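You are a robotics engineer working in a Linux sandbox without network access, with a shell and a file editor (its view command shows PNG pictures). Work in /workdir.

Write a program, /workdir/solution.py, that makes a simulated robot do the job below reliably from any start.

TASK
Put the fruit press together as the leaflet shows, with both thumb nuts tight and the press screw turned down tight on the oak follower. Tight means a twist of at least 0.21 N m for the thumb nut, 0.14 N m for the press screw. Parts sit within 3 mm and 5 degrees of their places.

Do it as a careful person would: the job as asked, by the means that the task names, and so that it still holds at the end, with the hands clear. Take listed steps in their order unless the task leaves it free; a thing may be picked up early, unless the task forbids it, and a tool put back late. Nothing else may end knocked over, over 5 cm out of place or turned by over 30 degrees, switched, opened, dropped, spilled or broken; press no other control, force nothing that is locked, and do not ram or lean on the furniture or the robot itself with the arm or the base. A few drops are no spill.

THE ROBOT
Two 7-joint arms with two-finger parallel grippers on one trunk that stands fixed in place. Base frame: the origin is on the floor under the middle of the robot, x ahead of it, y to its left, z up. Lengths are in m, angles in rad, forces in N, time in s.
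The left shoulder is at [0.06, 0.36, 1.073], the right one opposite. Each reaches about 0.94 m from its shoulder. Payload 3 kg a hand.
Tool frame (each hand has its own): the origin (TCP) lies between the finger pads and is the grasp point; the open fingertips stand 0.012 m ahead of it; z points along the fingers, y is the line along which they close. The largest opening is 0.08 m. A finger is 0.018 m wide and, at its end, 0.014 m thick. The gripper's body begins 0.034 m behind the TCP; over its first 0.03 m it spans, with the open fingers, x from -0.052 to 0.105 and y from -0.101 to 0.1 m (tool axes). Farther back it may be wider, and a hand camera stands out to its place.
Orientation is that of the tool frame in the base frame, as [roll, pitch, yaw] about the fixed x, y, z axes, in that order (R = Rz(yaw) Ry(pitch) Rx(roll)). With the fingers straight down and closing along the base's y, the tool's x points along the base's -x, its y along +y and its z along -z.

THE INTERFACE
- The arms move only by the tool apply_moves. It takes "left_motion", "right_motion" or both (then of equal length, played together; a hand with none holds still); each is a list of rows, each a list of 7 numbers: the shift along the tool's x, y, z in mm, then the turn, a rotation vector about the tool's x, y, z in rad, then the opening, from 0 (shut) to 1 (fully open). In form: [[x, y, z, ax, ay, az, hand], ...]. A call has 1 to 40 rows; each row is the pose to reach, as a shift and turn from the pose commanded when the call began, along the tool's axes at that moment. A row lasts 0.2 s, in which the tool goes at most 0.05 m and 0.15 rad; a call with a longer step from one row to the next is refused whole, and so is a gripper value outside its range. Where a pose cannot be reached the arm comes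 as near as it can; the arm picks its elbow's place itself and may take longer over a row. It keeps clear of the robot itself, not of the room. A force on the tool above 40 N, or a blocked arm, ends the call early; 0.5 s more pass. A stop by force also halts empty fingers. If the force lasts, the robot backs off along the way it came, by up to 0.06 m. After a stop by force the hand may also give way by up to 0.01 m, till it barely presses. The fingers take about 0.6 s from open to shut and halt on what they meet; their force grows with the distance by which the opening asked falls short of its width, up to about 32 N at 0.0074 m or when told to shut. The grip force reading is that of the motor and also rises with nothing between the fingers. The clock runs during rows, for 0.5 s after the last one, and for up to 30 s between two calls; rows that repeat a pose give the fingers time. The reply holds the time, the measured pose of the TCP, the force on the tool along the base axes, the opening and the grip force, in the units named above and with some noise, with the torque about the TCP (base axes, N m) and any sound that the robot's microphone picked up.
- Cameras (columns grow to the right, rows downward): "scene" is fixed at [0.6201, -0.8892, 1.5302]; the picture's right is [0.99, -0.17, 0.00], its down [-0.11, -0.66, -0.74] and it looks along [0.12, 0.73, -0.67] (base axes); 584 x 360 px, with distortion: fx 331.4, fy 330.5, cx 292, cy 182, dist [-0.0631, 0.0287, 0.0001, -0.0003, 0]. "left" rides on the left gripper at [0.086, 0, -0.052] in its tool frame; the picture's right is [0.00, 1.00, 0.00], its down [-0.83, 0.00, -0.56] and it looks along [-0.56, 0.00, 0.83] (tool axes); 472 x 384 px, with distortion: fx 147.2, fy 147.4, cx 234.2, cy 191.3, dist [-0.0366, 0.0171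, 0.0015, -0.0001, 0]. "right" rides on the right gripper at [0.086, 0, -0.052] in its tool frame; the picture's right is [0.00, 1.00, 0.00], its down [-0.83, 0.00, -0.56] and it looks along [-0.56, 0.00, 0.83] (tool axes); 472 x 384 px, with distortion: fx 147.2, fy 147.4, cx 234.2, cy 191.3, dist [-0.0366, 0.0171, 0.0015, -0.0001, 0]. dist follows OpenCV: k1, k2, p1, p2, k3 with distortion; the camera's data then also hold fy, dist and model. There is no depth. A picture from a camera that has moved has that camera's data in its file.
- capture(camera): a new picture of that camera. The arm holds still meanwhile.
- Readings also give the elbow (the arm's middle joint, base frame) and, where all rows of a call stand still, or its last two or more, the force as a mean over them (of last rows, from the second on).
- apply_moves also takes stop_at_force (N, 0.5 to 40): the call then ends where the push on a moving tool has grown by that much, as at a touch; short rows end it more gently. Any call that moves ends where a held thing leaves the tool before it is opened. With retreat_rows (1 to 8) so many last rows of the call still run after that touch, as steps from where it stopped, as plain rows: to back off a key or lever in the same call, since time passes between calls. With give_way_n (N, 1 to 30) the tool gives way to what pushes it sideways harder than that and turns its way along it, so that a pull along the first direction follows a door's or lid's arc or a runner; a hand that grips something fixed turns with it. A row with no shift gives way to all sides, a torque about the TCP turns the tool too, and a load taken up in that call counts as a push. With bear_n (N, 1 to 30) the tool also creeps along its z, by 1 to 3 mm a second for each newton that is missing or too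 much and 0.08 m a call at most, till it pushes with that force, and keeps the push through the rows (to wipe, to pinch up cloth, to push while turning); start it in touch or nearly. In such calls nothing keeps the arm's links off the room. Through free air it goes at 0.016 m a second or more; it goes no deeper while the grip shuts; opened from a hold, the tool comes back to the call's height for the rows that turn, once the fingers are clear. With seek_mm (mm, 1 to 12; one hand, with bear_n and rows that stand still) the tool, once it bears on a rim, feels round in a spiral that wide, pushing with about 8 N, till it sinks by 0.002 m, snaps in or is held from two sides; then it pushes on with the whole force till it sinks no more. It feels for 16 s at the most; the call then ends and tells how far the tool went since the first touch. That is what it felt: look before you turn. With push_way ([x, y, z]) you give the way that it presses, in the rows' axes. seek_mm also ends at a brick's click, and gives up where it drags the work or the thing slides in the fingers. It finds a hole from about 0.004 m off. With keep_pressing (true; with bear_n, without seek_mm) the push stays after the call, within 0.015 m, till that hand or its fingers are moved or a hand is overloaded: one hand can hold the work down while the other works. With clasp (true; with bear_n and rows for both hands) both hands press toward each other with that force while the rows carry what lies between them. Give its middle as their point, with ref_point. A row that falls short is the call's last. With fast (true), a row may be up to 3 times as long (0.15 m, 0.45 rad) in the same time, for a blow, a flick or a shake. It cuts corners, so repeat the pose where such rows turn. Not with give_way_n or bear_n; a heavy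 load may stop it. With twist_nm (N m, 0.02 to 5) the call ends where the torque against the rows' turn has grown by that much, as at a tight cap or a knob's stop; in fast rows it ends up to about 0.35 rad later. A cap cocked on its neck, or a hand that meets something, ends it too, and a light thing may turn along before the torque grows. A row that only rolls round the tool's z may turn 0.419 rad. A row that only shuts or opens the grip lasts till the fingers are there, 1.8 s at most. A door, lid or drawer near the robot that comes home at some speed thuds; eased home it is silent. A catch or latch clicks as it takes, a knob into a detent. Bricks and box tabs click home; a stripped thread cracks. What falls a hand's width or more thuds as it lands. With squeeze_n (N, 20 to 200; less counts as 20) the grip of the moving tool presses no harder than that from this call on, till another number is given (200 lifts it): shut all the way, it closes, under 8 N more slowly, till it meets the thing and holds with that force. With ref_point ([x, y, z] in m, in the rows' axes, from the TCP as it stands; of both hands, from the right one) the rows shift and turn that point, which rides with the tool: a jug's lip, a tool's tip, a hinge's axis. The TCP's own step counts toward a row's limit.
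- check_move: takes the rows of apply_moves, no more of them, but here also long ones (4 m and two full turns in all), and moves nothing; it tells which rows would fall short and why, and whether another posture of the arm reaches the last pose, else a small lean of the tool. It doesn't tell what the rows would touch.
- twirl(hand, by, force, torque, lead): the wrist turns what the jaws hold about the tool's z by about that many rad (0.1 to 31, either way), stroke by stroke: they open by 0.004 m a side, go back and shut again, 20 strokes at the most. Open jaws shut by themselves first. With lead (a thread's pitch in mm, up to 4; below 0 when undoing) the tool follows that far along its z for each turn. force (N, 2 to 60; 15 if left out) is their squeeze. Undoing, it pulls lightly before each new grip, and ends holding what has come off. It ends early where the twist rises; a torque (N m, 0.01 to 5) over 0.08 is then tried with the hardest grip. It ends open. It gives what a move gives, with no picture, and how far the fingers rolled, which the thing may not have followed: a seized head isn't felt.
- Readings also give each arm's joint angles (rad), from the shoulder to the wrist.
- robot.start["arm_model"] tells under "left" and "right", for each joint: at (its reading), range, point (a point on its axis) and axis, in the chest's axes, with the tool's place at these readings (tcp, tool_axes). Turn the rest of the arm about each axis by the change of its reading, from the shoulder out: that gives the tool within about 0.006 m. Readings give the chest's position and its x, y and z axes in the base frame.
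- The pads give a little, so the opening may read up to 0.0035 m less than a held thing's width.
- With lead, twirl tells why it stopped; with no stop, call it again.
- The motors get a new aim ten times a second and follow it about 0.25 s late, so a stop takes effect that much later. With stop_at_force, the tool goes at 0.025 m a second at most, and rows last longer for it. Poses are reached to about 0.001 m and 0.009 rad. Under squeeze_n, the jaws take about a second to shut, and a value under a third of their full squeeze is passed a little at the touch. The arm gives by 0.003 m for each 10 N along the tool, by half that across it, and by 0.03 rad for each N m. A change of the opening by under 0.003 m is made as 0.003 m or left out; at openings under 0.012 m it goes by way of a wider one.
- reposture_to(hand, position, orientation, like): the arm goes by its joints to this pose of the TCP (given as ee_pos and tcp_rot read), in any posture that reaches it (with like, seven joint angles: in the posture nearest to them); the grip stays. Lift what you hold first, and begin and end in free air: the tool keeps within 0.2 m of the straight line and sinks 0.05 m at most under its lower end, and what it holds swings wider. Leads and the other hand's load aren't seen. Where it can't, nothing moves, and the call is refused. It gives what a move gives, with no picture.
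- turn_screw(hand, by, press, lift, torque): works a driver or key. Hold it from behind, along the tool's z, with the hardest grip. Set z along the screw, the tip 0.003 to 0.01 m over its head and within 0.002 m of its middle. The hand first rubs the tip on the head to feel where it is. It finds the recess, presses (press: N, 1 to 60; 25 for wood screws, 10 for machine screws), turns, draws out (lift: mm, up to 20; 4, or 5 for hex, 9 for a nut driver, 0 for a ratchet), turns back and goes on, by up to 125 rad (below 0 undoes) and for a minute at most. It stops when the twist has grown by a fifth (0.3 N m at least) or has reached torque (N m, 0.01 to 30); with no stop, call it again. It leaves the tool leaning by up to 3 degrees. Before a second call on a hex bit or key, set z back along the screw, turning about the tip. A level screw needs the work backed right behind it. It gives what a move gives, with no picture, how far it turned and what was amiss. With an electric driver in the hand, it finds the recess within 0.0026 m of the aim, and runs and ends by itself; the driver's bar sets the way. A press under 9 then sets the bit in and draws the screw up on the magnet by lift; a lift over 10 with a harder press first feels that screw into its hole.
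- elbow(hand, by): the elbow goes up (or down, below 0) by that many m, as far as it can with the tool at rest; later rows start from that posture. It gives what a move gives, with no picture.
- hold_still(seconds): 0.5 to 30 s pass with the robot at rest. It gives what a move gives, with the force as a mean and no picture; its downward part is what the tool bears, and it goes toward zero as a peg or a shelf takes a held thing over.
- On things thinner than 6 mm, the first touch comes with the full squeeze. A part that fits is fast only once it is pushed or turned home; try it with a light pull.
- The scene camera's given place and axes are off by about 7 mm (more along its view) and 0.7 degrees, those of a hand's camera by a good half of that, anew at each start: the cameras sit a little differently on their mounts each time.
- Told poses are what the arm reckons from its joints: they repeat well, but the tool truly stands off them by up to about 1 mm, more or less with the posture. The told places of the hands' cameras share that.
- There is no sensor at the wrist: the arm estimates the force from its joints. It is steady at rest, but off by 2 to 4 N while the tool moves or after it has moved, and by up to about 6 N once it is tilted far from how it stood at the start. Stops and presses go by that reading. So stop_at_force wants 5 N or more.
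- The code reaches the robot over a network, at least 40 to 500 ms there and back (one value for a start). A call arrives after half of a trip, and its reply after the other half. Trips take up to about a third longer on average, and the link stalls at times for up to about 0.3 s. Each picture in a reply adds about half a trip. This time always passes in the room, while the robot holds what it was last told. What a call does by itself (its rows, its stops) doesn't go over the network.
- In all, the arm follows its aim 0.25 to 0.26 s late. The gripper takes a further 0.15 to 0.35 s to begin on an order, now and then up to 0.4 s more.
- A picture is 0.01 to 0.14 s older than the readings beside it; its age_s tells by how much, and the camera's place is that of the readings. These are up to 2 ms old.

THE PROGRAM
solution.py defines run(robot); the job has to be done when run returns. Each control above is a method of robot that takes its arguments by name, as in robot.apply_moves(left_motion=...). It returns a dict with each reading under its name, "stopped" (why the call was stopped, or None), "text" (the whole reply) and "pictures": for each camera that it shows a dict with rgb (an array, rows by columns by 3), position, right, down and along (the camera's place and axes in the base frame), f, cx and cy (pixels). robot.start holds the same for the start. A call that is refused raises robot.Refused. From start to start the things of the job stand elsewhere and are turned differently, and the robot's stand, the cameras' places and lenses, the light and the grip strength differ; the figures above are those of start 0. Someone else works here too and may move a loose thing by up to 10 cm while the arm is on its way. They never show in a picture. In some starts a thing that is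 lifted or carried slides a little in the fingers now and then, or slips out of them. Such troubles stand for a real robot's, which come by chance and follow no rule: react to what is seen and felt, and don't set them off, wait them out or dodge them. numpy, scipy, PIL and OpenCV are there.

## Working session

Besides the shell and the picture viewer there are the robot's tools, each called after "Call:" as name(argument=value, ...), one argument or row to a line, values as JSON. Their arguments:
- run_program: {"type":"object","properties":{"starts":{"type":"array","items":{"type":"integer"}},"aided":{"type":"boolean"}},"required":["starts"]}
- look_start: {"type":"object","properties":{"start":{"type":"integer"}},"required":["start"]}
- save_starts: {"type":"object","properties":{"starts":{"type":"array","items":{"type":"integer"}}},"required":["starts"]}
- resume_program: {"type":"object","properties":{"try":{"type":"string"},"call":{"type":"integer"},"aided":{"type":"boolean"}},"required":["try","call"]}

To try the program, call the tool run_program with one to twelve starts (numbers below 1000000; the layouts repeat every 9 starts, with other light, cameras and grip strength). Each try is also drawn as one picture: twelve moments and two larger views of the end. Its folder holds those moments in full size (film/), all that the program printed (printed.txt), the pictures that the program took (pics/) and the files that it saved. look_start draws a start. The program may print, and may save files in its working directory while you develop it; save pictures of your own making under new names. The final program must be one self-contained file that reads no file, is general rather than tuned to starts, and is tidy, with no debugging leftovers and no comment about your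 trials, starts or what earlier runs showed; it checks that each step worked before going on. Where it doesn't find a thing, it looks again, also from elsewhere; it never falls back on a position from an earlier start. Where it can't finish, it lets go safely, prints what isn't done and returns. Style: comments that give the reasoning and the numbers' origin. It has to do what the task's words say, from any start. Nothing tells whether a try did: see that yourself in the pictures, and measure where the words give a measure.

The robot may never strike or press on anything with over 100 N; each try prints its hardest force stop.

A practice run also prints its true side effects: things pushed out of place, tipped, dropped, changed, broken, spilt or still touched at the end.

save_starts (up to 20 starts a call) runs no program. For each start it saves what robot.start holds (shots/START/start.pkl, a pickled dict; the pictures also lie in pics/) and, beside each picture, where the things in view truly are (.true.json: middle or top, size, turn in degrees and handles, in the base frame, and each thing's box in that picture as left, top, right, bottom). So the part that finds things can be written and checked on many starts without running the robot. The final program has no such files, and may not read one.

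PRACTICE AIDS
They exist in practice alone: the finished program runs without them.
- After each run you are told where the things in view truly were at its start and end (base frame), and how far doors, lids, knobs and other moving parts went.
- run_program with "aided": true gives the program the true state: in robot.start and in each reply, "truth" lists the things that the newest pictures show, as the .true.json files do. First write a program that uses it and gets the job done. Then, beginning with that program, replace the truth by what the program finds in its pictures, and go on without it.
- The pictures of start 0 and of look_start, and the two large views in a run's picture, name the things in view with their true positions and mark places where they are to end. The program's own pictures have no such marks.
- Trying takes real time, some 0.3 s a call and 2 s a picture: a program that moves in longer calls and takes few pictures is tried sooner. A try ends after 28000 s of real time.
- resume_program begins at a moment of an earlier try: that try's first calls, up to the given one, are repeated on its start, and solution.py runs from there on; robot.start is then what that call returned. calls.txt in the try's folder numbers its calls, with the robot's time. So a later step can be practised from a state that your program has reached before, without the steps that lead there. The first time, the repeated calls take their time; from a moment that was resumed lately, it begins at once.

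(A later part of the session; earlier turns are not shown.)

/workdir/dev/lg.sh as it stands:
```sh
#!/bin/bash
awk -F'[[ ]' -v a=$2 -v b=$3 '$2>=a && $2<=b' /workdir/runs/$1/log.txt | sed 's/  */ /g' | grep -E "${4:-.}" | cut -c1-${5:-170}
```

```bash
cd /workdir; dev/lg.sh 027_start44 1118 1165 . 150 | grep -v "settle\|search"; export OMP_NUM_THREADS=1; python3 dev/v.py 027_start44 $(grep "\] look" runs/027_start44/log.txt | awk -F'[[ ]' '$2>=1122 && $2<=1170 && ($2<1140 || $2>1160){print $2}')
```

```text
[1118 3942] look r drift [ 0.2 0.8 -0.7 1.3 -0.8 -1.3]
[1118 3942] hunt thumb nut 0.02 [ 0.8608 -0.3655 0.7485] tilt 0 worth 0.79
[1118 3942] take thumb nut right [ 0.762 -0.38 0.758 0.785 0.212 0.212] tilt 0 width 0.029
[1119 3952] apply r 17 [0.7623, -0.38, 0.7929] [1.1, -0.3, -0.2] 0.0445 0.0 J [-0.26 0.8 0.23]
[1120 3952] look r drift [ 0.4 0.4 -0.6 -1.7 -0. 0. ]
[1121 3954] apply r 2 [0.7589, -0.3833, 0.774] [-0.4, -0.7, -1.1] 0.0445 0.0 J [-0.27 0.84 0.23]
[1122 3956] apply r 4 F [0.7593, -0.3832, 0.7582] [0.0, -1.1, -0.9] 0.0445 0.3 J [-0.26 0.87 0.23]
[1123 3958] apply r 1 [0.7592, -0.3833, 0.7579] [-0.1, -1.1, -1.0] 0.0283 39.1 J [-0.26 0.87 0.23]
[1123 3958] lower thumb nut [0. 0.125 0.19 ] [0.637 0.224 0.948 1.036 0.153 0.258]
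[1124 3964] apply r 28 [0.6376, 0.2245, 0.9809] [-0.3, -3.0, -0.8] 0.0283 39.0 J [0.58 0.86 0.31]
[1125 3964] look r drift [ 0.5 0.7 -0.4 0.4 3. 6.4]
[1125 3964] inhand thumb nut [-0.1 -0.1 -4.1] [ 0. -0. -0.] 0.59
[1125 3964] base [ 0.7 0.1 -0. ] [0. 0. 1.] 0.4
[1126 3966] apply r 2 [0.6377, 0.2244, 0.9742] [1.0, -1.8, -1.1] 0.0283 39.3 J [0.59 0.88 0.3 ]
[1127 3968] apply r 13 F [0.6382, 0.2246, 0.9637] [1.3, -2.6, -0.1] 0.0283 39.3 stopped in row 11 (right hand): the force on the tool change J [0.59 0
[1127 3968] felt thumb nut True [ 0.5 0.2 12. ] [-2. 4. -2.]
[1128 3970] apply r 2 [0.6378, 0.2247, 0.9728] [-0.6, -1.8, -1.3] 0.0283 39.0 J [0.59 0.88 0.3 ]
[1129 3970] look r drift [ 0.6 1.2 -0.6 -1.3 -0.3 3. ]
[1129 3970] base [ 0.3 -0.3 0. ] [0. 0. 1.] 0.41
[1130 3971] apply r 2 [0.6379, 0.2238, 0.9732] [-1.0, -1.2, -2.1] 0.0283 39.0 J [0.59 0.88 0.3 ]
[1131 3974] apply r 13 F [0.6381, 0.2237, 0.9637] [0.4, -1.2, 0.9] 0.0283 38.4 stopped in row 11 (right hand): the force on the tool change J [0.59 0.
[1131 3974] felt thumb nut True [ 0.2 -0.3 12. ] [-3. -3. -2.]
[1132 3975] apply r 2 [0.6376, 0.2238, 0.9731] [-0.1, -3.0, -0.6] 0.0283 39.1 J [0.59 0.87 0.3 ]
[1133 3977] apply r 2 [0.6391, 0.2238, 0.9732] [0.1, -2.6, -0.3] 0.0283 38.7 J [0.59 0.88 0.3 ]
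[1134 3980] apply r 13 F [0.6391, 0.2238, 0.9636] [0.3, -1.9, 1.7] 0.0283 38.4 stopped in row 11 (right hand): the force on the tool change J [0.59 0.
[1134 3980] felt thumb nut True [ 1.1 -0.5 11.9] [-2. 4. -3.]
[1135 3981] apply r 1 [0.6391, 0.2238, 0.9636] [-0.2, -1.6, 1.7] 0.0452 0.2 {'heard': 'thud'} J [0.59 0.89 0.3 ]
[1135 3981] ===== put in thumb nut 2 of 2
[1135 3981] take thumb nut right [ 0.86 -0.366 0.757 0.191 0.221 0.043] tilt 0 width 0.029
[1136 3988] apply r 27 [0.8593, -0.3655, 0.7924] [1.1, -1.8, -0.7] 0.0452 0.0 J [-0.05 1.07 0.05]
[1137 3988] look r drift [-0.2 0.3 -1.1 2.3 3.2 4.7]
[1138 3989] apply r 2 [0.8608, -0.3655, 0.7739] [1.8, -1.8, 1.2] 0.0452 0.1 J [-0.04 1.12 0.04]
[1139 3991] apply r 4 F [0.8607, -0.3657, 0.758] [1.7, -0.5, -0.7] 0.0452 0.0 J [-0.04 1.16 0.04]
[1140 3993] apply r 1 [0.8607, -0.3657, 0.7581] [1.3, -0.8, 2.0] 0.0286 38.8 J [-0.04 1.16 0.04]
[1141 3995] apply r 7 [0.8604, -0.3658, 0.9565] [1.5, 0.4, -0.2] 0.0486 0.1 {'heard': 'thud'} J [-0.04 0.82 0.04]
[1142 3996] apply r 1 [0.8605, -0.3657, 0.9562] [1.7, 0.7, -1.0] 0.0486 0.0 J [-0.04 0.82 0.04]
[1142 3996] DROPPED thumb nut 4 [ 0.8602 -0.3659 0.8947]
[1142 3996] !!!!! Mishap x
[1142 3996] ===== put in thumb nut 2 of 2
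[1143 3999] apply r 9 [0.8441, -0.3533, 0.9797] [1.2, -0.7, -0.8] 0.0798 0.0 J [ 0.06 0.93 -0.1 ]
[1144 3999] look r drift [-0.4 0.7 -0.8 -0.9 3.7 1.8]
[1145 4003] apply r 13 [0.8472, -0.3821, 0.9798] [0.1, 0.4, 0.1] 0.0798 0.1 J [-0.08 0.97 0.12]
[1146 4003] look r drift [-0.2 0.1 -0.7 0.3 0.8 1.9]
[1147 4006] apply r 13 [0.8477, -0.3757, 0.9795] [1.1, 0.0, -0.8] 0.0798 0.1 J [-0.17 0.99 0.33]
[1148 4006] look r drift [ 0.2 0.1 -1. -2.7 1.9 -0.7]
[1148 4006] hunt thumb nut 0.2 [ 0.8605 -0.3662 0.7485] tilt 0 worth 0.89
[1149 4018] apply r 20 [0.845, -0.3569, 0.8279] [0.5, -0.9, 1.1] 0.0798 0.2 J [ 0.04 1.1 -0.08]
[1150 4019] apply r 4 [0.845, -0.3537, 0.8044] [1.5, 0.1, -0.5] 0.0798 0.1 J [ 0.08 1.15 -0.14]
[1151 4019] look r drift [ 0.7 0.8 -0.8 -4.3 1.7 5.7]
[1152 4023] apply r 13 [0.8492, -0.3821, 0.805] [0.5, -2.8, -0.1] 0.0798 0.1 J [-0.08 1.18 0.1 ]
[1153 4023] look r drift [-0.2 0.7 -0.2 -0.1 -0.2 2.5]
[1154 4027] apply r 13 [0.855, -0.3759, 0.8049] [0.8, -1.5, -0.7] 0.0798 0.0 J [-0.17 1.24 0.32]
[1155 4027] look r drift [ 0.8 0.5 -0.3 -0.1 0.9 1.3]
[1155 4027] hunt thumb nut 0.02 [ 0.8608 -0.3656 0.7485] tilt 0 worth 0.80
[1155 4027] take thumb nut right [ 0.86 -0.366 0.757 0.168 0.222 0.038] tilt 0 width 0.029
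[1156 4038] apply r 21 [0.8598, -0.3651, 0.7931] [0.8, -1.3, -1.3] 0.0447 0.0 J [ 0.01 1.07 -0.03]
[1157 4038] look r drift [ 0.2 0.8 -0.4 1.5 2. 0.3]
[1158 4040] apply r 2 [0.8598, -0.366, 0.7729] [1.5, -0.1, 1.2] 0.0447 0.1 J [ 0. 1.12 -0.02]
[1159 4042] apply r 4 F [0.8597, -0.3659, 0.7571] [0.8, -2.2, 0.0] 0.0447 0.0 J [ 0. 1.15 -0.02]
[1160 4043] apply r 1 [0.8597, -0.3658, 0.7572] [0.8, -2.1, -0.1] 0.0289 38.8 J [ 0. 1.15 -0.02]
[1160 4043] lower thumb nut [ 0. -0.125 0.19 ] [ 0.701 -0.018 0.947 1.301 0.06 0.217]
[1161 4048] apply r 21 [0.7013, -0.0176, 0.9801] [-0.1, -2.5, -0.7] 0.0289 39.0 J [0.2 0.58 0.32]
[1162 4048] look r drift [ 0.3 0.4 -0.8 -3.8 0.4 4. ]
[1162 4048] inhand thumb nut [0.4 1. 0.5] [-1. 0. -0.] 0.71
[1162 4048] base [-0.8 0.8 0. ] [0. 0. 1.] 0.5
[1163 4050] apply r 2 [0.7, -0.0177, 0.9681] [-0.6, -0.2, 0.3] 0.0289 39.3 J [0.21 0.59 0.31]
[1164 4053] apply r 13 F [0.7008, -0.0183, 0.9547] [-0.2, -3.0, 0.8] 0.0286 38.7 stopped in row 13 (right hand): the force on the tool change J [0.21 
[1164 4053] felt thumb nut True [ 0.8 -0.2 8. ] [-4. 1. 4.]
[1165 4055] apply r 1 [0.6998, -0.0182, 0.9547] [0.0, -1.9, 0.5] 0.0447 0.0 J [0.21 0.61 0.31]
[1165 4055] ===== tighten thumb nut 1 of 2
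```

View /workdir/tmp/a.png

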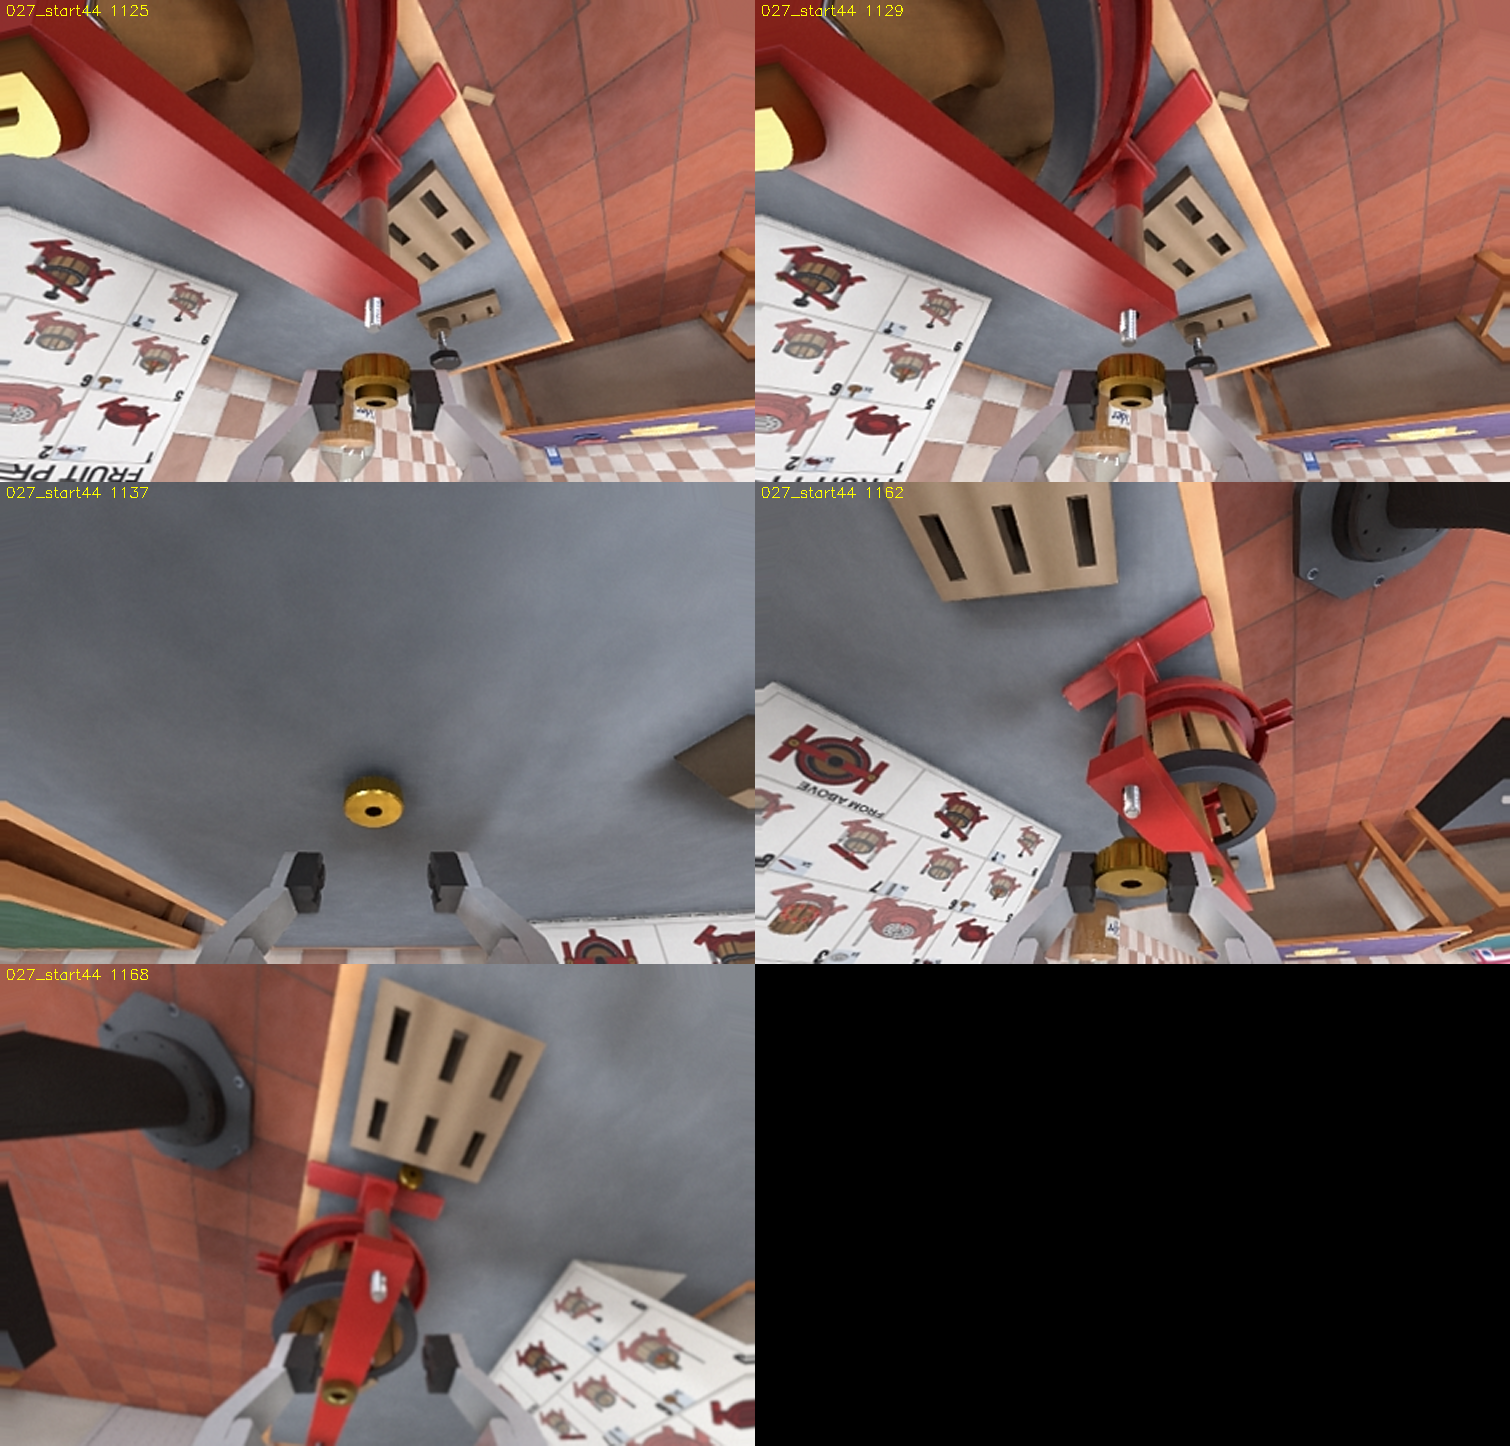

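```bash
cd /workdir && wc -l src/* && cat src/f_job.py
```

```text
   324 src/a_geometry.py
   182 src/b_parts.py
   351 src/c_vision.py
   183 src/d_arm.py
   371 src/e_bench.py
   493 src/f_job.py
  1904 total


# ----------------------------------------------------------------------------------------------
# The job
# ----------------------------------------------------------------------------------------------

# Where a part is tried, one after the other, if it comes down on a rim: the pictures are good to about 1 mm.
TRIES = np.vstack([np.zeros((2, 3))] + [circle(0.0009 * ring, count=6 * ring) for ring in (1, 2, 3)])
SEATED = 0.0022  # a touch is good to about 1 mm, and the task allows 3 mm
ATTEMPTS = 15  # at one step; standing a fallen part up can take several


class Job:
    def __init__(self, robot):
        self.arms = [Arm(robot, 'left'), Arm(robot, 'right')]
        self.bench = Bench()
        self.busy = None  # the arm that is over the bench; the other one is parked
        self.plan = Plan()  # by which the last part was taken
        self.trail = []  # the places at which that part has been
        self.dice = np.random.default_rng(0)  # so that a second attempt is not the same as the first
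        self.steps = [('find the parts and draw the base within reach of both hands', self.prepare)]
        for name, kind in KINDS.items():
            count = len(kind.seats)
            for verb, step in [('put in', self.install)] + [('tighten', self.tighten)] * (kind.lead > 0):
                self.steps += [(f'{verb} {name} {k + 1} of {count}', partial(step, name, k)) for k in range(count)]

    def work(self):
        """Takes the steps in the leaflet's order, each till it tells that it is done."""
        while self.steps:
            task, step = self.steps[0]
            for _ in range(ATTEMPTS):
                try:
                    if step():
                        break
                except Mishap as mishap:
                    print(f'{task}: {mishap}')
            else:
                raise Trouble(f'{ATTEMPTS} attempts have failed')
            self.steps.pop(0)

    # Getting about

    def nearest_first(self, place):
        return sorted(self.arms, key=lambda arm: arm.distance(place))

    def travel(self, arm, goal, opening=None):
        if self.busy and (self.busy is not arm or (arm.swivel > 1.2 and not arm.load)):
            self.park(self.busy)
        self.busy = arm
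        return self.cross(arm, goal, opening)

    def park(self, arm):
        """Takes an arm aside, off the bench and out of the other one's way."""
        rest = np.r_[0.5, 0.5 * arm.sign, self.bench.height + 0.31, 0, 0, 0]
        if not self.cross(arm, rest) or arm.swivel > 0.6:
            arm.straighten(rest)

    def cross(self, arm, goal, opening=None):
        """Straight up, over all that stands near the way with 0.025 m to spare, and straight down.

        The fingers take a new opening only when they are up. Tells whether the arm got there.
        """
        solid = np.vstack([BODY.corners, FINGERTIP * UP] + ([arm.load.skin] if arm.load else []))
        points, start, level = self.bench.points(), arm.aim, 0.0
        for stance in [start, *between(start, goal, 0.04)]:
            top = points[length((points - stance[:3])[:, :2]) < 0.18, 2].max(initial=self.bench.height)
            level = max(level, top + 0.025 + stance[2] - carry(tool_pose(stance), solid)[:, 2].min())

        def way(*corners):
            return [arm.within_reach(stance) for a, b in zip(corners, corners[1:]) if length(b - a)
                    for stance in between(a, b, 0.036)]

        climb, drop = max(0, level - start[2]), max(0, level - goal[2])
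        upward = way(start, raised(start, min(climb, 0.012)), raised(start, climb))
        onward = way(raised(start, climb), raised(goal, drop), goal)[:-1]
        if opening not in (None, arm.opening):
            if upward:
                arm.go(*upward, step=0.048)
            upward, arm.opening = [], opening
        return arm.go(*upward, *onward, goal, step=0.048)

    def look_round(self, place, height):
        """Pictures of a place from three sides, with the hand at a height over the bench or as little higher as it must."""
        arm, views = self.nearest_first(place)[0], []
        relief = Relief(self.bench.height, self.bench.things, 0.03)
        solid = np.vstack([BODY.skin, finger_shape(FULL_OPENING).skin])
        for turn in 1.4, -0.2, -1.8:
            yaw = arm.easy_yaw(place) + arm.sign * turn
            stance = np.r_[(place - 0.02 * heading(yaw))[:2], self.bench.height + height, yaw, 0, 0]
            while relief.clearance(carry(tool_pose(arm.within_reach(stance)), solid)) < 0.02:
                stance = raised(stance, 0.01)
            self.travel(arm, arm.within_reach(stance), FULL_OPENING)
            views.append(arm.look())
        return views

    # Making ready

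    def prepare(self):
        self.bench = bench = Bench()
        overviews = []
        for arm in self.arms:
            arm.opening = FULL_OPENING
            arm.go(raised(arm.aim, max(0, bench.height + 0.25 - arm.aim[2])),
                   np.r_[0.62, 0.36 * arm.sign, bench.height + 0.31, 0, 0, 0])
            overviews.append(arm.look())
        self.park(self.arms[1])
        # The base is looked for wherever both hands could get at it.
        shared = np.array([0.76, 0, bench.height])
        closer = (view for y in (0.15, -0.15) for view in self.look_round(shared + (0, y, 0), 0.27))
        if not any(bench.find('base', [view], shared, (0.22, 0.35)) for view in chain(overviews, closer)):
            raise Mishap('the base is not to be seen')
        bench.find_front(overviews)
        sights = {}
        for arm in self.arms:
            sights[arm] = self.sight_base(arm)
            self.travel(arm, np.r_[0.76, bench.base.place[1] + 0.38 * arm.sign, bench.height + 0.26, 0, 0, 0])
            overviews.append(arm.look())
        arm = self.nearest_first(bench.base.place)[0]
        self.touch_well(arm)
        for views in sights.values():
            self.calibrate(views, 0)
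        for name in ON_BENCH:
            bench.find(name, overviews, carry(bench.front, (0.19, bench.base.place[1], 0)), (0.24, 0.6))
        self.draw_base(arm)
        return True

    def sight_base(self, arm):
        """Four pictures of the base, with the hand turned and leant, show how its camera sits."""
        base, views = self.bench.base, []
        ahead = arm.azimuth(base.place)
        for turn, lean, back in (1.2, 0.3, 0.03), (0, 0, 0.07), (-1.4, 0, 0.06), (0, -0.25, 0.1):
            place = base.place - back * heading(ahead) + 0.255 * UP
            self.travel(arm, arm.within_reach(np.r_[place, ahead + arm.sign * turn, lean * heading(ahead)[:2]]))
            views.append(arm.look())
        base.pose = match(views, base, [], 0.02, 0.1)[0]
        self.calibrate(views, 0.01)
        if min(score([view], base, []) for view in views) < 1.4 * FOUND:
            arm.eye.correction = np.eye(4)
            raise Mishap('the pictures of the base do not agree')
        return views

    def calibrate(self, views, height_spread):
        """The spreads of the camera are those that the task gives for a hand camera."""
        base = self.bench.base
        base.pose = fit(views, base, [], (0.01, 0.01, height_spread, 0, 0, 0.05),
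                        eye_spread=(0.005, 0.005, 0.007, 0.008, 0.008, 0.008), reaches=(8, 6, 4, 3, 2, 1.5, 1.5))
        self.bench.height = base.place[2]

    def touch_well(self, arm):
        """Pictures give the height to 2 mm, a touch of the well's floor to a fraction of that."""
        base = self.bench.base
        yaw = np.arctan(base.pose[1, 0] / base.pose[0, 0])
        floor = np.r_[base.place + (-0.03, 0, WELL_FLOOR + FINGERTIP), yaw, 0, 0]
        self.travel(arm, raised(floor, 0.035), 0.0)
        if not arm.feel(raised(floor, -0.008), floor[2], floor[2] - 0.005) or abs(arm.pose[2, 3] - floor[2]) > 0.006:
            raise Mishap('the floor of the base is not where the pictures show it')
        self.bench.set_height(self.bench.height + arm.pose[2, 3] - floor[2])
        arm.go(np.r_[floor[:2], arm.pose[2, 3] + 0.005, floor[3:]])

    def draw_base(self, arm):
        """With the fingers in the well, slides the base till each hand can stand upright over its axis.

        That is so within 0.77 m of the shoulder. The feet, 0.084 m long either way, stay on the bench.
        """
        bench, base = self.bench, self.bench.base
        others = cKDTree(np.vstack([thing.skin for thing in bench.apart_from(base)] + [np.zeros(3)]))

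        def worth(shift):
            room = min(others.query(base.skin[::3] + share * shift, distance_upper_bound=0.02)[0].min() for share in (0.3, 0.6, 1))
            if shift.any() and (bench.depth(base.place + shift) < 0.095 or room < 0.008):
                return -np.inf
            return -max(0.72, *(each.distance(base.place + shift) for each in self.arms)) - 0.1 * length(shift)

        shift, _ = best_of([np.array([-x, x * slant, 0]) for x in np.arange(0, 0.2, 0.01) for slant in (0, -0.15, 0.15)], worth)
        if shift.any():
            # The fingers meet the wall 0.046 m from the axis, and under the 30 N of the pull they lag by 0.01 m.
            start = np.r_[(base.place + 0.036 * unit(shift))[:2], arm.aim[2:]]
            end = start + np.r_[shift + 0.02 * unit(shift), 0, 0, 0]
            arm.go(start)
            arm.play(between(start, end, 0.0018))
            arm.go(arm.aim - np.r_[0.03 * unit(shift), 0, 0, 0], step=0.01)
            base.pose = shifted(base.pose, np.r_[(arm.aim - start)[:2], 0] + 0.01 * unit(shift))
        arm.go(raised(arm.aim, 0.1))
        arm.set_fingers(FULL_OPENING)
        if not bench.follow(base, [arm.look()]):
            raise Mishap('the base is not to be seen after the pull')

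    # Finding a part and a way to take it

    def seek(self, name):
        """Looks for the missing parts of a kind: first where the last one has been, then along the bench."""
        bench = self.bench
        sweep = [carry(bench.front, (0.18, bench.base.place[1] + y, 0)) for y in (0, 0.25, 0.5, -0.25, -0.5)]
        for place in self.trail + sweep:
            views = self.look_round(place, 0.24)
            bench.refresh(views, place)
            while bench.lacks(name):
                part, worth = bench.hunt(name, views, place, 0.2)
                if worth > STILL_THERE:
                    # From close by, the part is confirmed and shows which way up it is.
                    height = part.skin[:, 2].max() - bench.height + 0.04 + 0.3 * np.ptp(part.skin, axis=0).max()
                    part, worth = bench.hunt(name, self.look_round(part.middle, height), part.middle, 0.02, part)
                if worth < FOUND:
                    break
                part = bench.adopt(part)
                if part in bench.base.riders:
                    self.press_home(part)
            else:
                return

    def choose(self, part):
        """The plan that brings a part to a free seat: to the one that suits it best as against the
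        part that lies farthest from it, which is likely the other arm's."""
        bench = self.bench

        def plan_for(part, seat):
            return next(filter(None, (plan_seat(arm, bench, part, seat) for arm in self.nearest_first(part.place))), Plan())

        rival = max([part, *bench.loose(part.name)], key=lambda other: length(other.place - part.place))
        plans = filter(None, (plan_for(part, seat) for holder, seat in bench.vacancies(part.name) if holder is bench.base))
        if self.nearest_first(rival.place) == self.nearest_first(part.place):
            # The tightest seat is best filled while its neighbours are empty.
            return min(plans, key=lambda plan: plan.mark, default=Plan())
        return max(plans, key=lambda plan: plan.mark - max(-3, plan_for(rival, plan.goal).mark), default=Plan())

    def plan_move(self, part, moves=2):
        """The plan that stands a part up or lays it elsewhere, so that one grip brings it to its seat
        after so many moves at the most."""
        bench = self.bench
        plans = [laid for arm in self.arms for plan in pinches(arm, bench, part) for laid in lies(bench, plan)]
        plans.sort(key=lambda plan: self.dice.normal(-plan.mark, 0.15))
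        for plan in plans[:2] + plans[2:30:7]:
            for landing in islice(landings(bench, plan), 8):
                laid = righted(part.at(landing.goal))
                if self.choose(laid) or (moves > 1 and laid.tilt > 1 and self.plan_move(laid, moves - 1)):
                    return landing
        return Plan()

    def plan_clearing(self, part):
        """The plan that takes a seated stave out again, when another has fallen between them."""
        bench = self.bench
        if part.name != 'stave' or length((part.middle - bench.base.place)[:2]) > ROD_SPAN:
            return Plan()
        nearest = sorted(bench.seated('stave'), key=lambda stave: length(stave.middle - part.middle))
        return next(filter(None, map(self.plan_move, nearest)), Plan())

    def plan_drag(self, part):
        """The plan that slides a part to where a hand can take it, or else nearer and into the open."""
        bench = self.bench
        plans = [plan for arm in self.arms for plan in slides(arm, bench, part) if plan]
        plans.sort(key=lambda plan: self.dice.normal(-plan.mark, 0.15))
        for plan in plans[:30]:
            if any(any(pinches(arm, bench, part.at(plan.goal))) for arm in self.arms):
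                return plan
        if not plans:
            raise Trouble(f'the {part.name} is out of reach')
        return plans[0]

    # Handling a part

    def check_place(self, arm, part):
        """Looks whether a part, or the holder that it stands in, is still where it was. Where others hide it
        from here, the grip has to tell."""
        bench, views, middle = self.bench, [arm.look()], part.middle
        thing = bench.holder_of(part) or part
        if thing is bench.base:
            self.check_base(views, part.place)
        elif bench.in_sight(thing, views) and not bench.follow(thing, views):
            bench.remove(thing)
            raise Mishap(f'the {thing.name} is no longer where it was')
        if length(part.middle - middle) > 0.012:
            raise Mishap(f'the {thing.name} has been moved')
        if thing is not part:
            bench.turn_in_berth(part, views)

    def drag(self, plan):
        """Slides a part under the shut fingers, whose rubber grips better than the bench."""
        arm, part = plan.arm, plan.part
        stance = arm.stance_for(part.pose @ plan.grip)
        self.trail = [part.middle]
        self.travel(arm, raised(stance, 0.04), 0.0)
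        self.check_place(arm, part)
        self.bench.remove(part)
        arm.feel(raised(stance, -0.003), stance[2])
        arm.rub(arm.aim + stance_of(plan.goal @ plan.grip, stance[3]) - stance)
        arm.go(raised(arm.aim, 0.05))

    def take(self, plan):
        """Looks at a part from just above, grips it and checks the grip."""
        arm, part = plan.arm, plan.part
        self.plan, self.trail = plan, [part.middle]
        pose = part.pose @ plan.grip
        # The hand comes down between the planes of its pads, from where the fingertips clear the part.
        way = UP - pose[:3, 1] * pose[2, 1]
        clear = np.r_[way / way[2] * (part.skin[:, 2].max() + FINGERTIP + 0.005 - pose[2, 3]), 0, 0, 0]
        if not self.travel(arm, raised(arm.stance_for(pose) + clear, 0.02), plan.opening):
            raise Mishap(f'the arm does not get to the {part.name}')
        self.check_place(arm, part)
        stance = stance_of(part.pose @ plan.grip, arm.aim[3]) - arm.drift
        arm.go(stance + clear)
        self.bench.remove(part)
        if not arm.feel(stance, force=10) or arm.pose[2, 3] < stance[2] + 0.003:
            arm.set_fingers(0.0)
        if abs(arm.width - plan.width) > 0.004:
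            arm.set_fingers(plan.opening)
            arm.go(raised(stance + clear, 0.02))
            raise Mishap(f'the fingers did not close on the {part.name}')
        arm.load, arm.load_width = part.at(inverse(plan.grip)), arm.width

    def let_go(self, arm):
        arm.load = None
        arm.set_fingers(self.plan.opening)

    def set_down(self, arm, pose):
        """Puts the part in hand down on the bench, and leaves it to be looked at anew."""
        part = arm.load.at(pose)
        self.trail.insert(0, part.middle)
        self.travel(arm, raised(arm.stance_for(pose @ inverse(arm.load.pose)), 0.045))
        self.measure_load(arm, [arm.look()])
        stance = stance_of(pose @ inverse(arm.load.pose), arm.aim[3]) - arm.drift
        arm.go(raised(stance, 0.04))
        arm.feel(raised(stance, -0.004), stance[2])
        self.let_go(arm)
        arm.go(raised(arm.aim, max(0, part.skin[:, 2].max() - arm.aim[2]) + 0.035))

    def put_back(self):
        if self.plan and self.plan.arm.load:
            self.set_down(self.plan.arm, self.plan.part.pose)

    def measure_load(self, arm, views):
        """Sees how the part sits in the fingers: about 1 mm to either side, and lower if it has slid."""
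        held, pads, others = arm.load.at(arm.pose @ arm.load.pose), arm.pose @ frame(0.006 * UP), self.bench.things
        poses = variants(held.pose, frame(yaw=bearing(pads[:3, 1])),
                         [0], span(0.003, 0.0005), np.arange(0, -0.014, -0.0005), [0], [0], [0])
        shifts = poses[:, :3, 3] - held.place
        marks = scores(views, [view.visible(held, others) for view in views], poses) - (length(shifts[:, :2]) / 0.007) ** 2
        # The picture's own error reaches 2.5 mm, and a rounded edge may show anywhere on its rounding.
        if -shifts[marks.argmax(), 2] > 0.0026 + held.shape.bevel:
            held = held.at(poses[marks.argmax()])
        arm.load.pose = inverse(arm.pose) @ fit(views, held, others, (0.0007, 0.0003, 0.0003, 0.003, 0.005, 0.003), pads)

    def check_base(self, views, place, *held):
        """Brings the base's pose up to date, most exactly at one place."""
        bench, base = self.bench, self.bench.base
        whole, others = base.laden(), [*bench.apart_from(base), *held]
        pose = fit(views, whole, others, (0.0015, 0.0015, 0, 0, 0, 0.002), frame(place), reaches=(4, 3, 2, 1.5))
        if score(views, whole.at(pose), others) > STILL_THERE:
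            base.move_to(pose)
        elif not bench.follow(base, views):
            raise Mishap('the base is not to be seen')

    # Putting a part in

    def lower(self, arm, seat):
        """Brings the part in hand over its seat and lets it down till the other parts guide it."""
        kind, base = KINDS[arm.load.name], self.bench.base

        def stance(height, aside=0):
            return arm.stance_for(shifted(base.pose @ seat, height * UP + aside) @ inverse(arm.load.pose))

        def height():
            return (arm.pose @ arm.load.pose - base.pose @ seat)[2, 3]

        self.trail.append((base.pose @ seat)[:3, 3])
        self.travel(arm, stance(kind.entry + 0.018))
        tries = list(TRIES)
        while tries:
            if not tries[0].any():
                # As part and base are measured in one picture, the camera's and the arm's errors drop out.
                views = [arm.look()]
                if height() > kind.entry + 0.012:
                    self.measure_load(arm, views)
                held = arm.load.at(arm.pose @ arm.load.pose)
                self.check_base(views, held.place, held)
            drift = arm.drift
            start = min(height(), kind.entry + 0.006)
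            # A stave halts once more over its socket, for a picture from close by.
            goal = kind.mouth + 0.006 if start > kind.mouth + 0.03 else kind.last - 0.003
            arm.go(stance(start, tries[0]) - drift)
            touched = arm.feel(stance(goal, tries[0]) - drift, *(stance(level)[2] for level in (kind.entry, kind.mouth, kind.last)))
            if height() < kind.guided:
                return height()
            if touched or goal < kind.mouth:
                arm.go(raised(arm.aim, max(kind.mouth - height(), 0) + 0.006))
                tries.pop(0)
        raise Mishap(f'the {arm.load.name} does not go in')

    def touch(self, spot, rise):
        """Presses the shut fingers down toward a spot with 20 N; returns how far above it they are held up."""
        for arm in self.nearest_first(spot):
            site = Site(arm, self.bench, spot, rise)
            pose, mark = best_of(fingertip_poses(arm, spot, (0, 0.1, 0.2, 0.3), ANY_YAW), lambda pose: site.rate(pose) - 30 * pose[2, 2])
            if np.isfinite(mark):
                stance = arm.stance_for(pose)
                self.travel(arm, raised(stance, rise), 0.0)
                arm.feel(raised(stance, -0.012), *stance[2] + np.arange(-0.012, rise, 0.01), force=20)
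                return arm.pose[2, 3] - stance[2]
        raise Trouble('the press is out of reach')

    def press_home(self, part):
        """Presses a part without a thread onto its seat, round and round its pressing spots, till it is felt there."""
        kind, heights = KINDS[part.name], []
        if kind.lead or not len(kind.tops):
            return
        for spot in list(carry(part.pose, kind.tops)) * len(kind.tops):
            heights.append(self.touch(spot, min(kind.guided, 0.015) + 0.006))
            if len(heights) >= len(kind.tops) and np.abs(heights[-len(kind.tops):]).max() < SEATED:
                return
        self.bench.remove(part)
        self.trail.insert(0, part.middle)
        raise Mishap(f'the {part.name} is not on its seat')

    def put_in(self, plan):
        bench, name, kind = self.bench, plan.part.name, KINDS[plan.part.name]
        seat = inverse(bench.base.pose) @ plan.goal
        self.take(plan)
        height = self.lower(plan.arm, seat)
        self.let_go(plan.arm)
        pose = shifted(bench.base.pose @ seat, kind.last * UP if kind.lead else 0 * UP)
        part = bench.add(Thing(name, kind.shape, pose), bench.base)
        if abs(height) > SEATED:
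            self.press_home(part)
        self.trail = []

    def install(self, name, index):
        """Puts one more part of a kind on the base, or makes a move toward that; tells whether it is on."""
        bench = self.bench
        self.put_back()
        if bench.lacks(name) and (self.trail or not bench.loose(name)):
            self.seek(name)
        if len(bench.seated(name)) > index:
            return True
        # Fallen parts come first, as they may lie on others. The holders are emptied from the left.
        parts = sorted(bench.loose(name), key=lambda part: (1, -part.place[1]) if bench.holder_of(part)
                       else (0, length(part.middle - bench.base.place)))
        if not parts:
            raise Trouble(f'no {name} is to be seen')
        for part in parts:
            if plan := self.choose(part):
                self.put_in(plan)
                break
            if plan := self.plan_move(part) or self.plan_clearing(part):
                self.take(plan)
                self.set_down(plan.arm, plan.goal)
                break
        else:
            self.drag(self.plan_drag(parts[0]))
        return len(bench.seated(name)) > index

    def tighten(self, name, index):
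        """Screws a part down till the twist stops the fingers, tries it once more, and feels that it is on its seat."""
        bench, kind, part = self.bench, KINDS[name], self.bench.seated(name)[index]
        arm = self.nearest_first(part.place)[0]
        site = Site(arm, bench, part.place, 0.03)
        grip, mark = best_of([grip_at(kind.floor, yaw, 0, 0) for yaw in kind.yaws], lambda grip: site.rate(part.pose @ grip))
        if not np.isfinite(mark):
            raise Trouble(f'no hand can stand upright over the {name}')
        rest = part.place[2] - bench.height - kind.seats[0][2, 3]  # of the way down to its seat
        self.travel(arm, raised(arm.stance_for(part.pose @ grip), 0.035), kind.opening)
        self.check_base([arm.look()], part.place)
        # The fingertips keep 2 mm more from the bar than from the bench, as the tool may outrun the thread.
        stance = raised(stance_of(part.pose @ grip, arm.aim[3]), 0.002)
        arm.go(raised(stance, 0.027) - arm.drift)
        arm.feel(stance - arm.drift, force=10)
        # Either thread has six turns at most. The wrist only estimates the torque, so it is asked for more
        # than the task's. The hand creeps by up to 0.5 mm a stroke, so it is set back after every four.
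        for angle in range(11, 80, 11):
            if arm.twirl(11, kind.torque + 0.1, kind.lead):
                break
            arm.go(raised(np.r_[stance[:3], arm.aim[3], 0, 0], -min(rest, kind.lead / 1000 * angle / TURN)))
        # The check asks no more than a weak grip can hold. The fingers end a little wider than what they turned.
        tight = arm.twirl(1, kind.torque + 0.04, kind.lead) and arm.width > kind.width
        height = self.touch(carry(part.pose, kind.tops[0]) - rest * UP, kind.last + 0.008)
        part.pose = shifted(part.pose, (max(height, 0) - rest) * UP)
        if not tight or abs(height) > SEATED:
            raise Mishap(f'the {name} is not tight on its seat')
        return True

    def clear_away(self):
        self.put_back()
        for arm in self.arms:
            self.park(arm)


def run(robot):
    job = Job(robot)
    for stage in job.work, job.clear_away:
        try:
            stage()
        except (Mishap, Trouble, robot.Refused) as trouble:
            print(f'Stopped: {trouble}.')
    if job.steps:
        print('Not done: ' + '; '.join(task for task, _ in job.steps) + '.')
```

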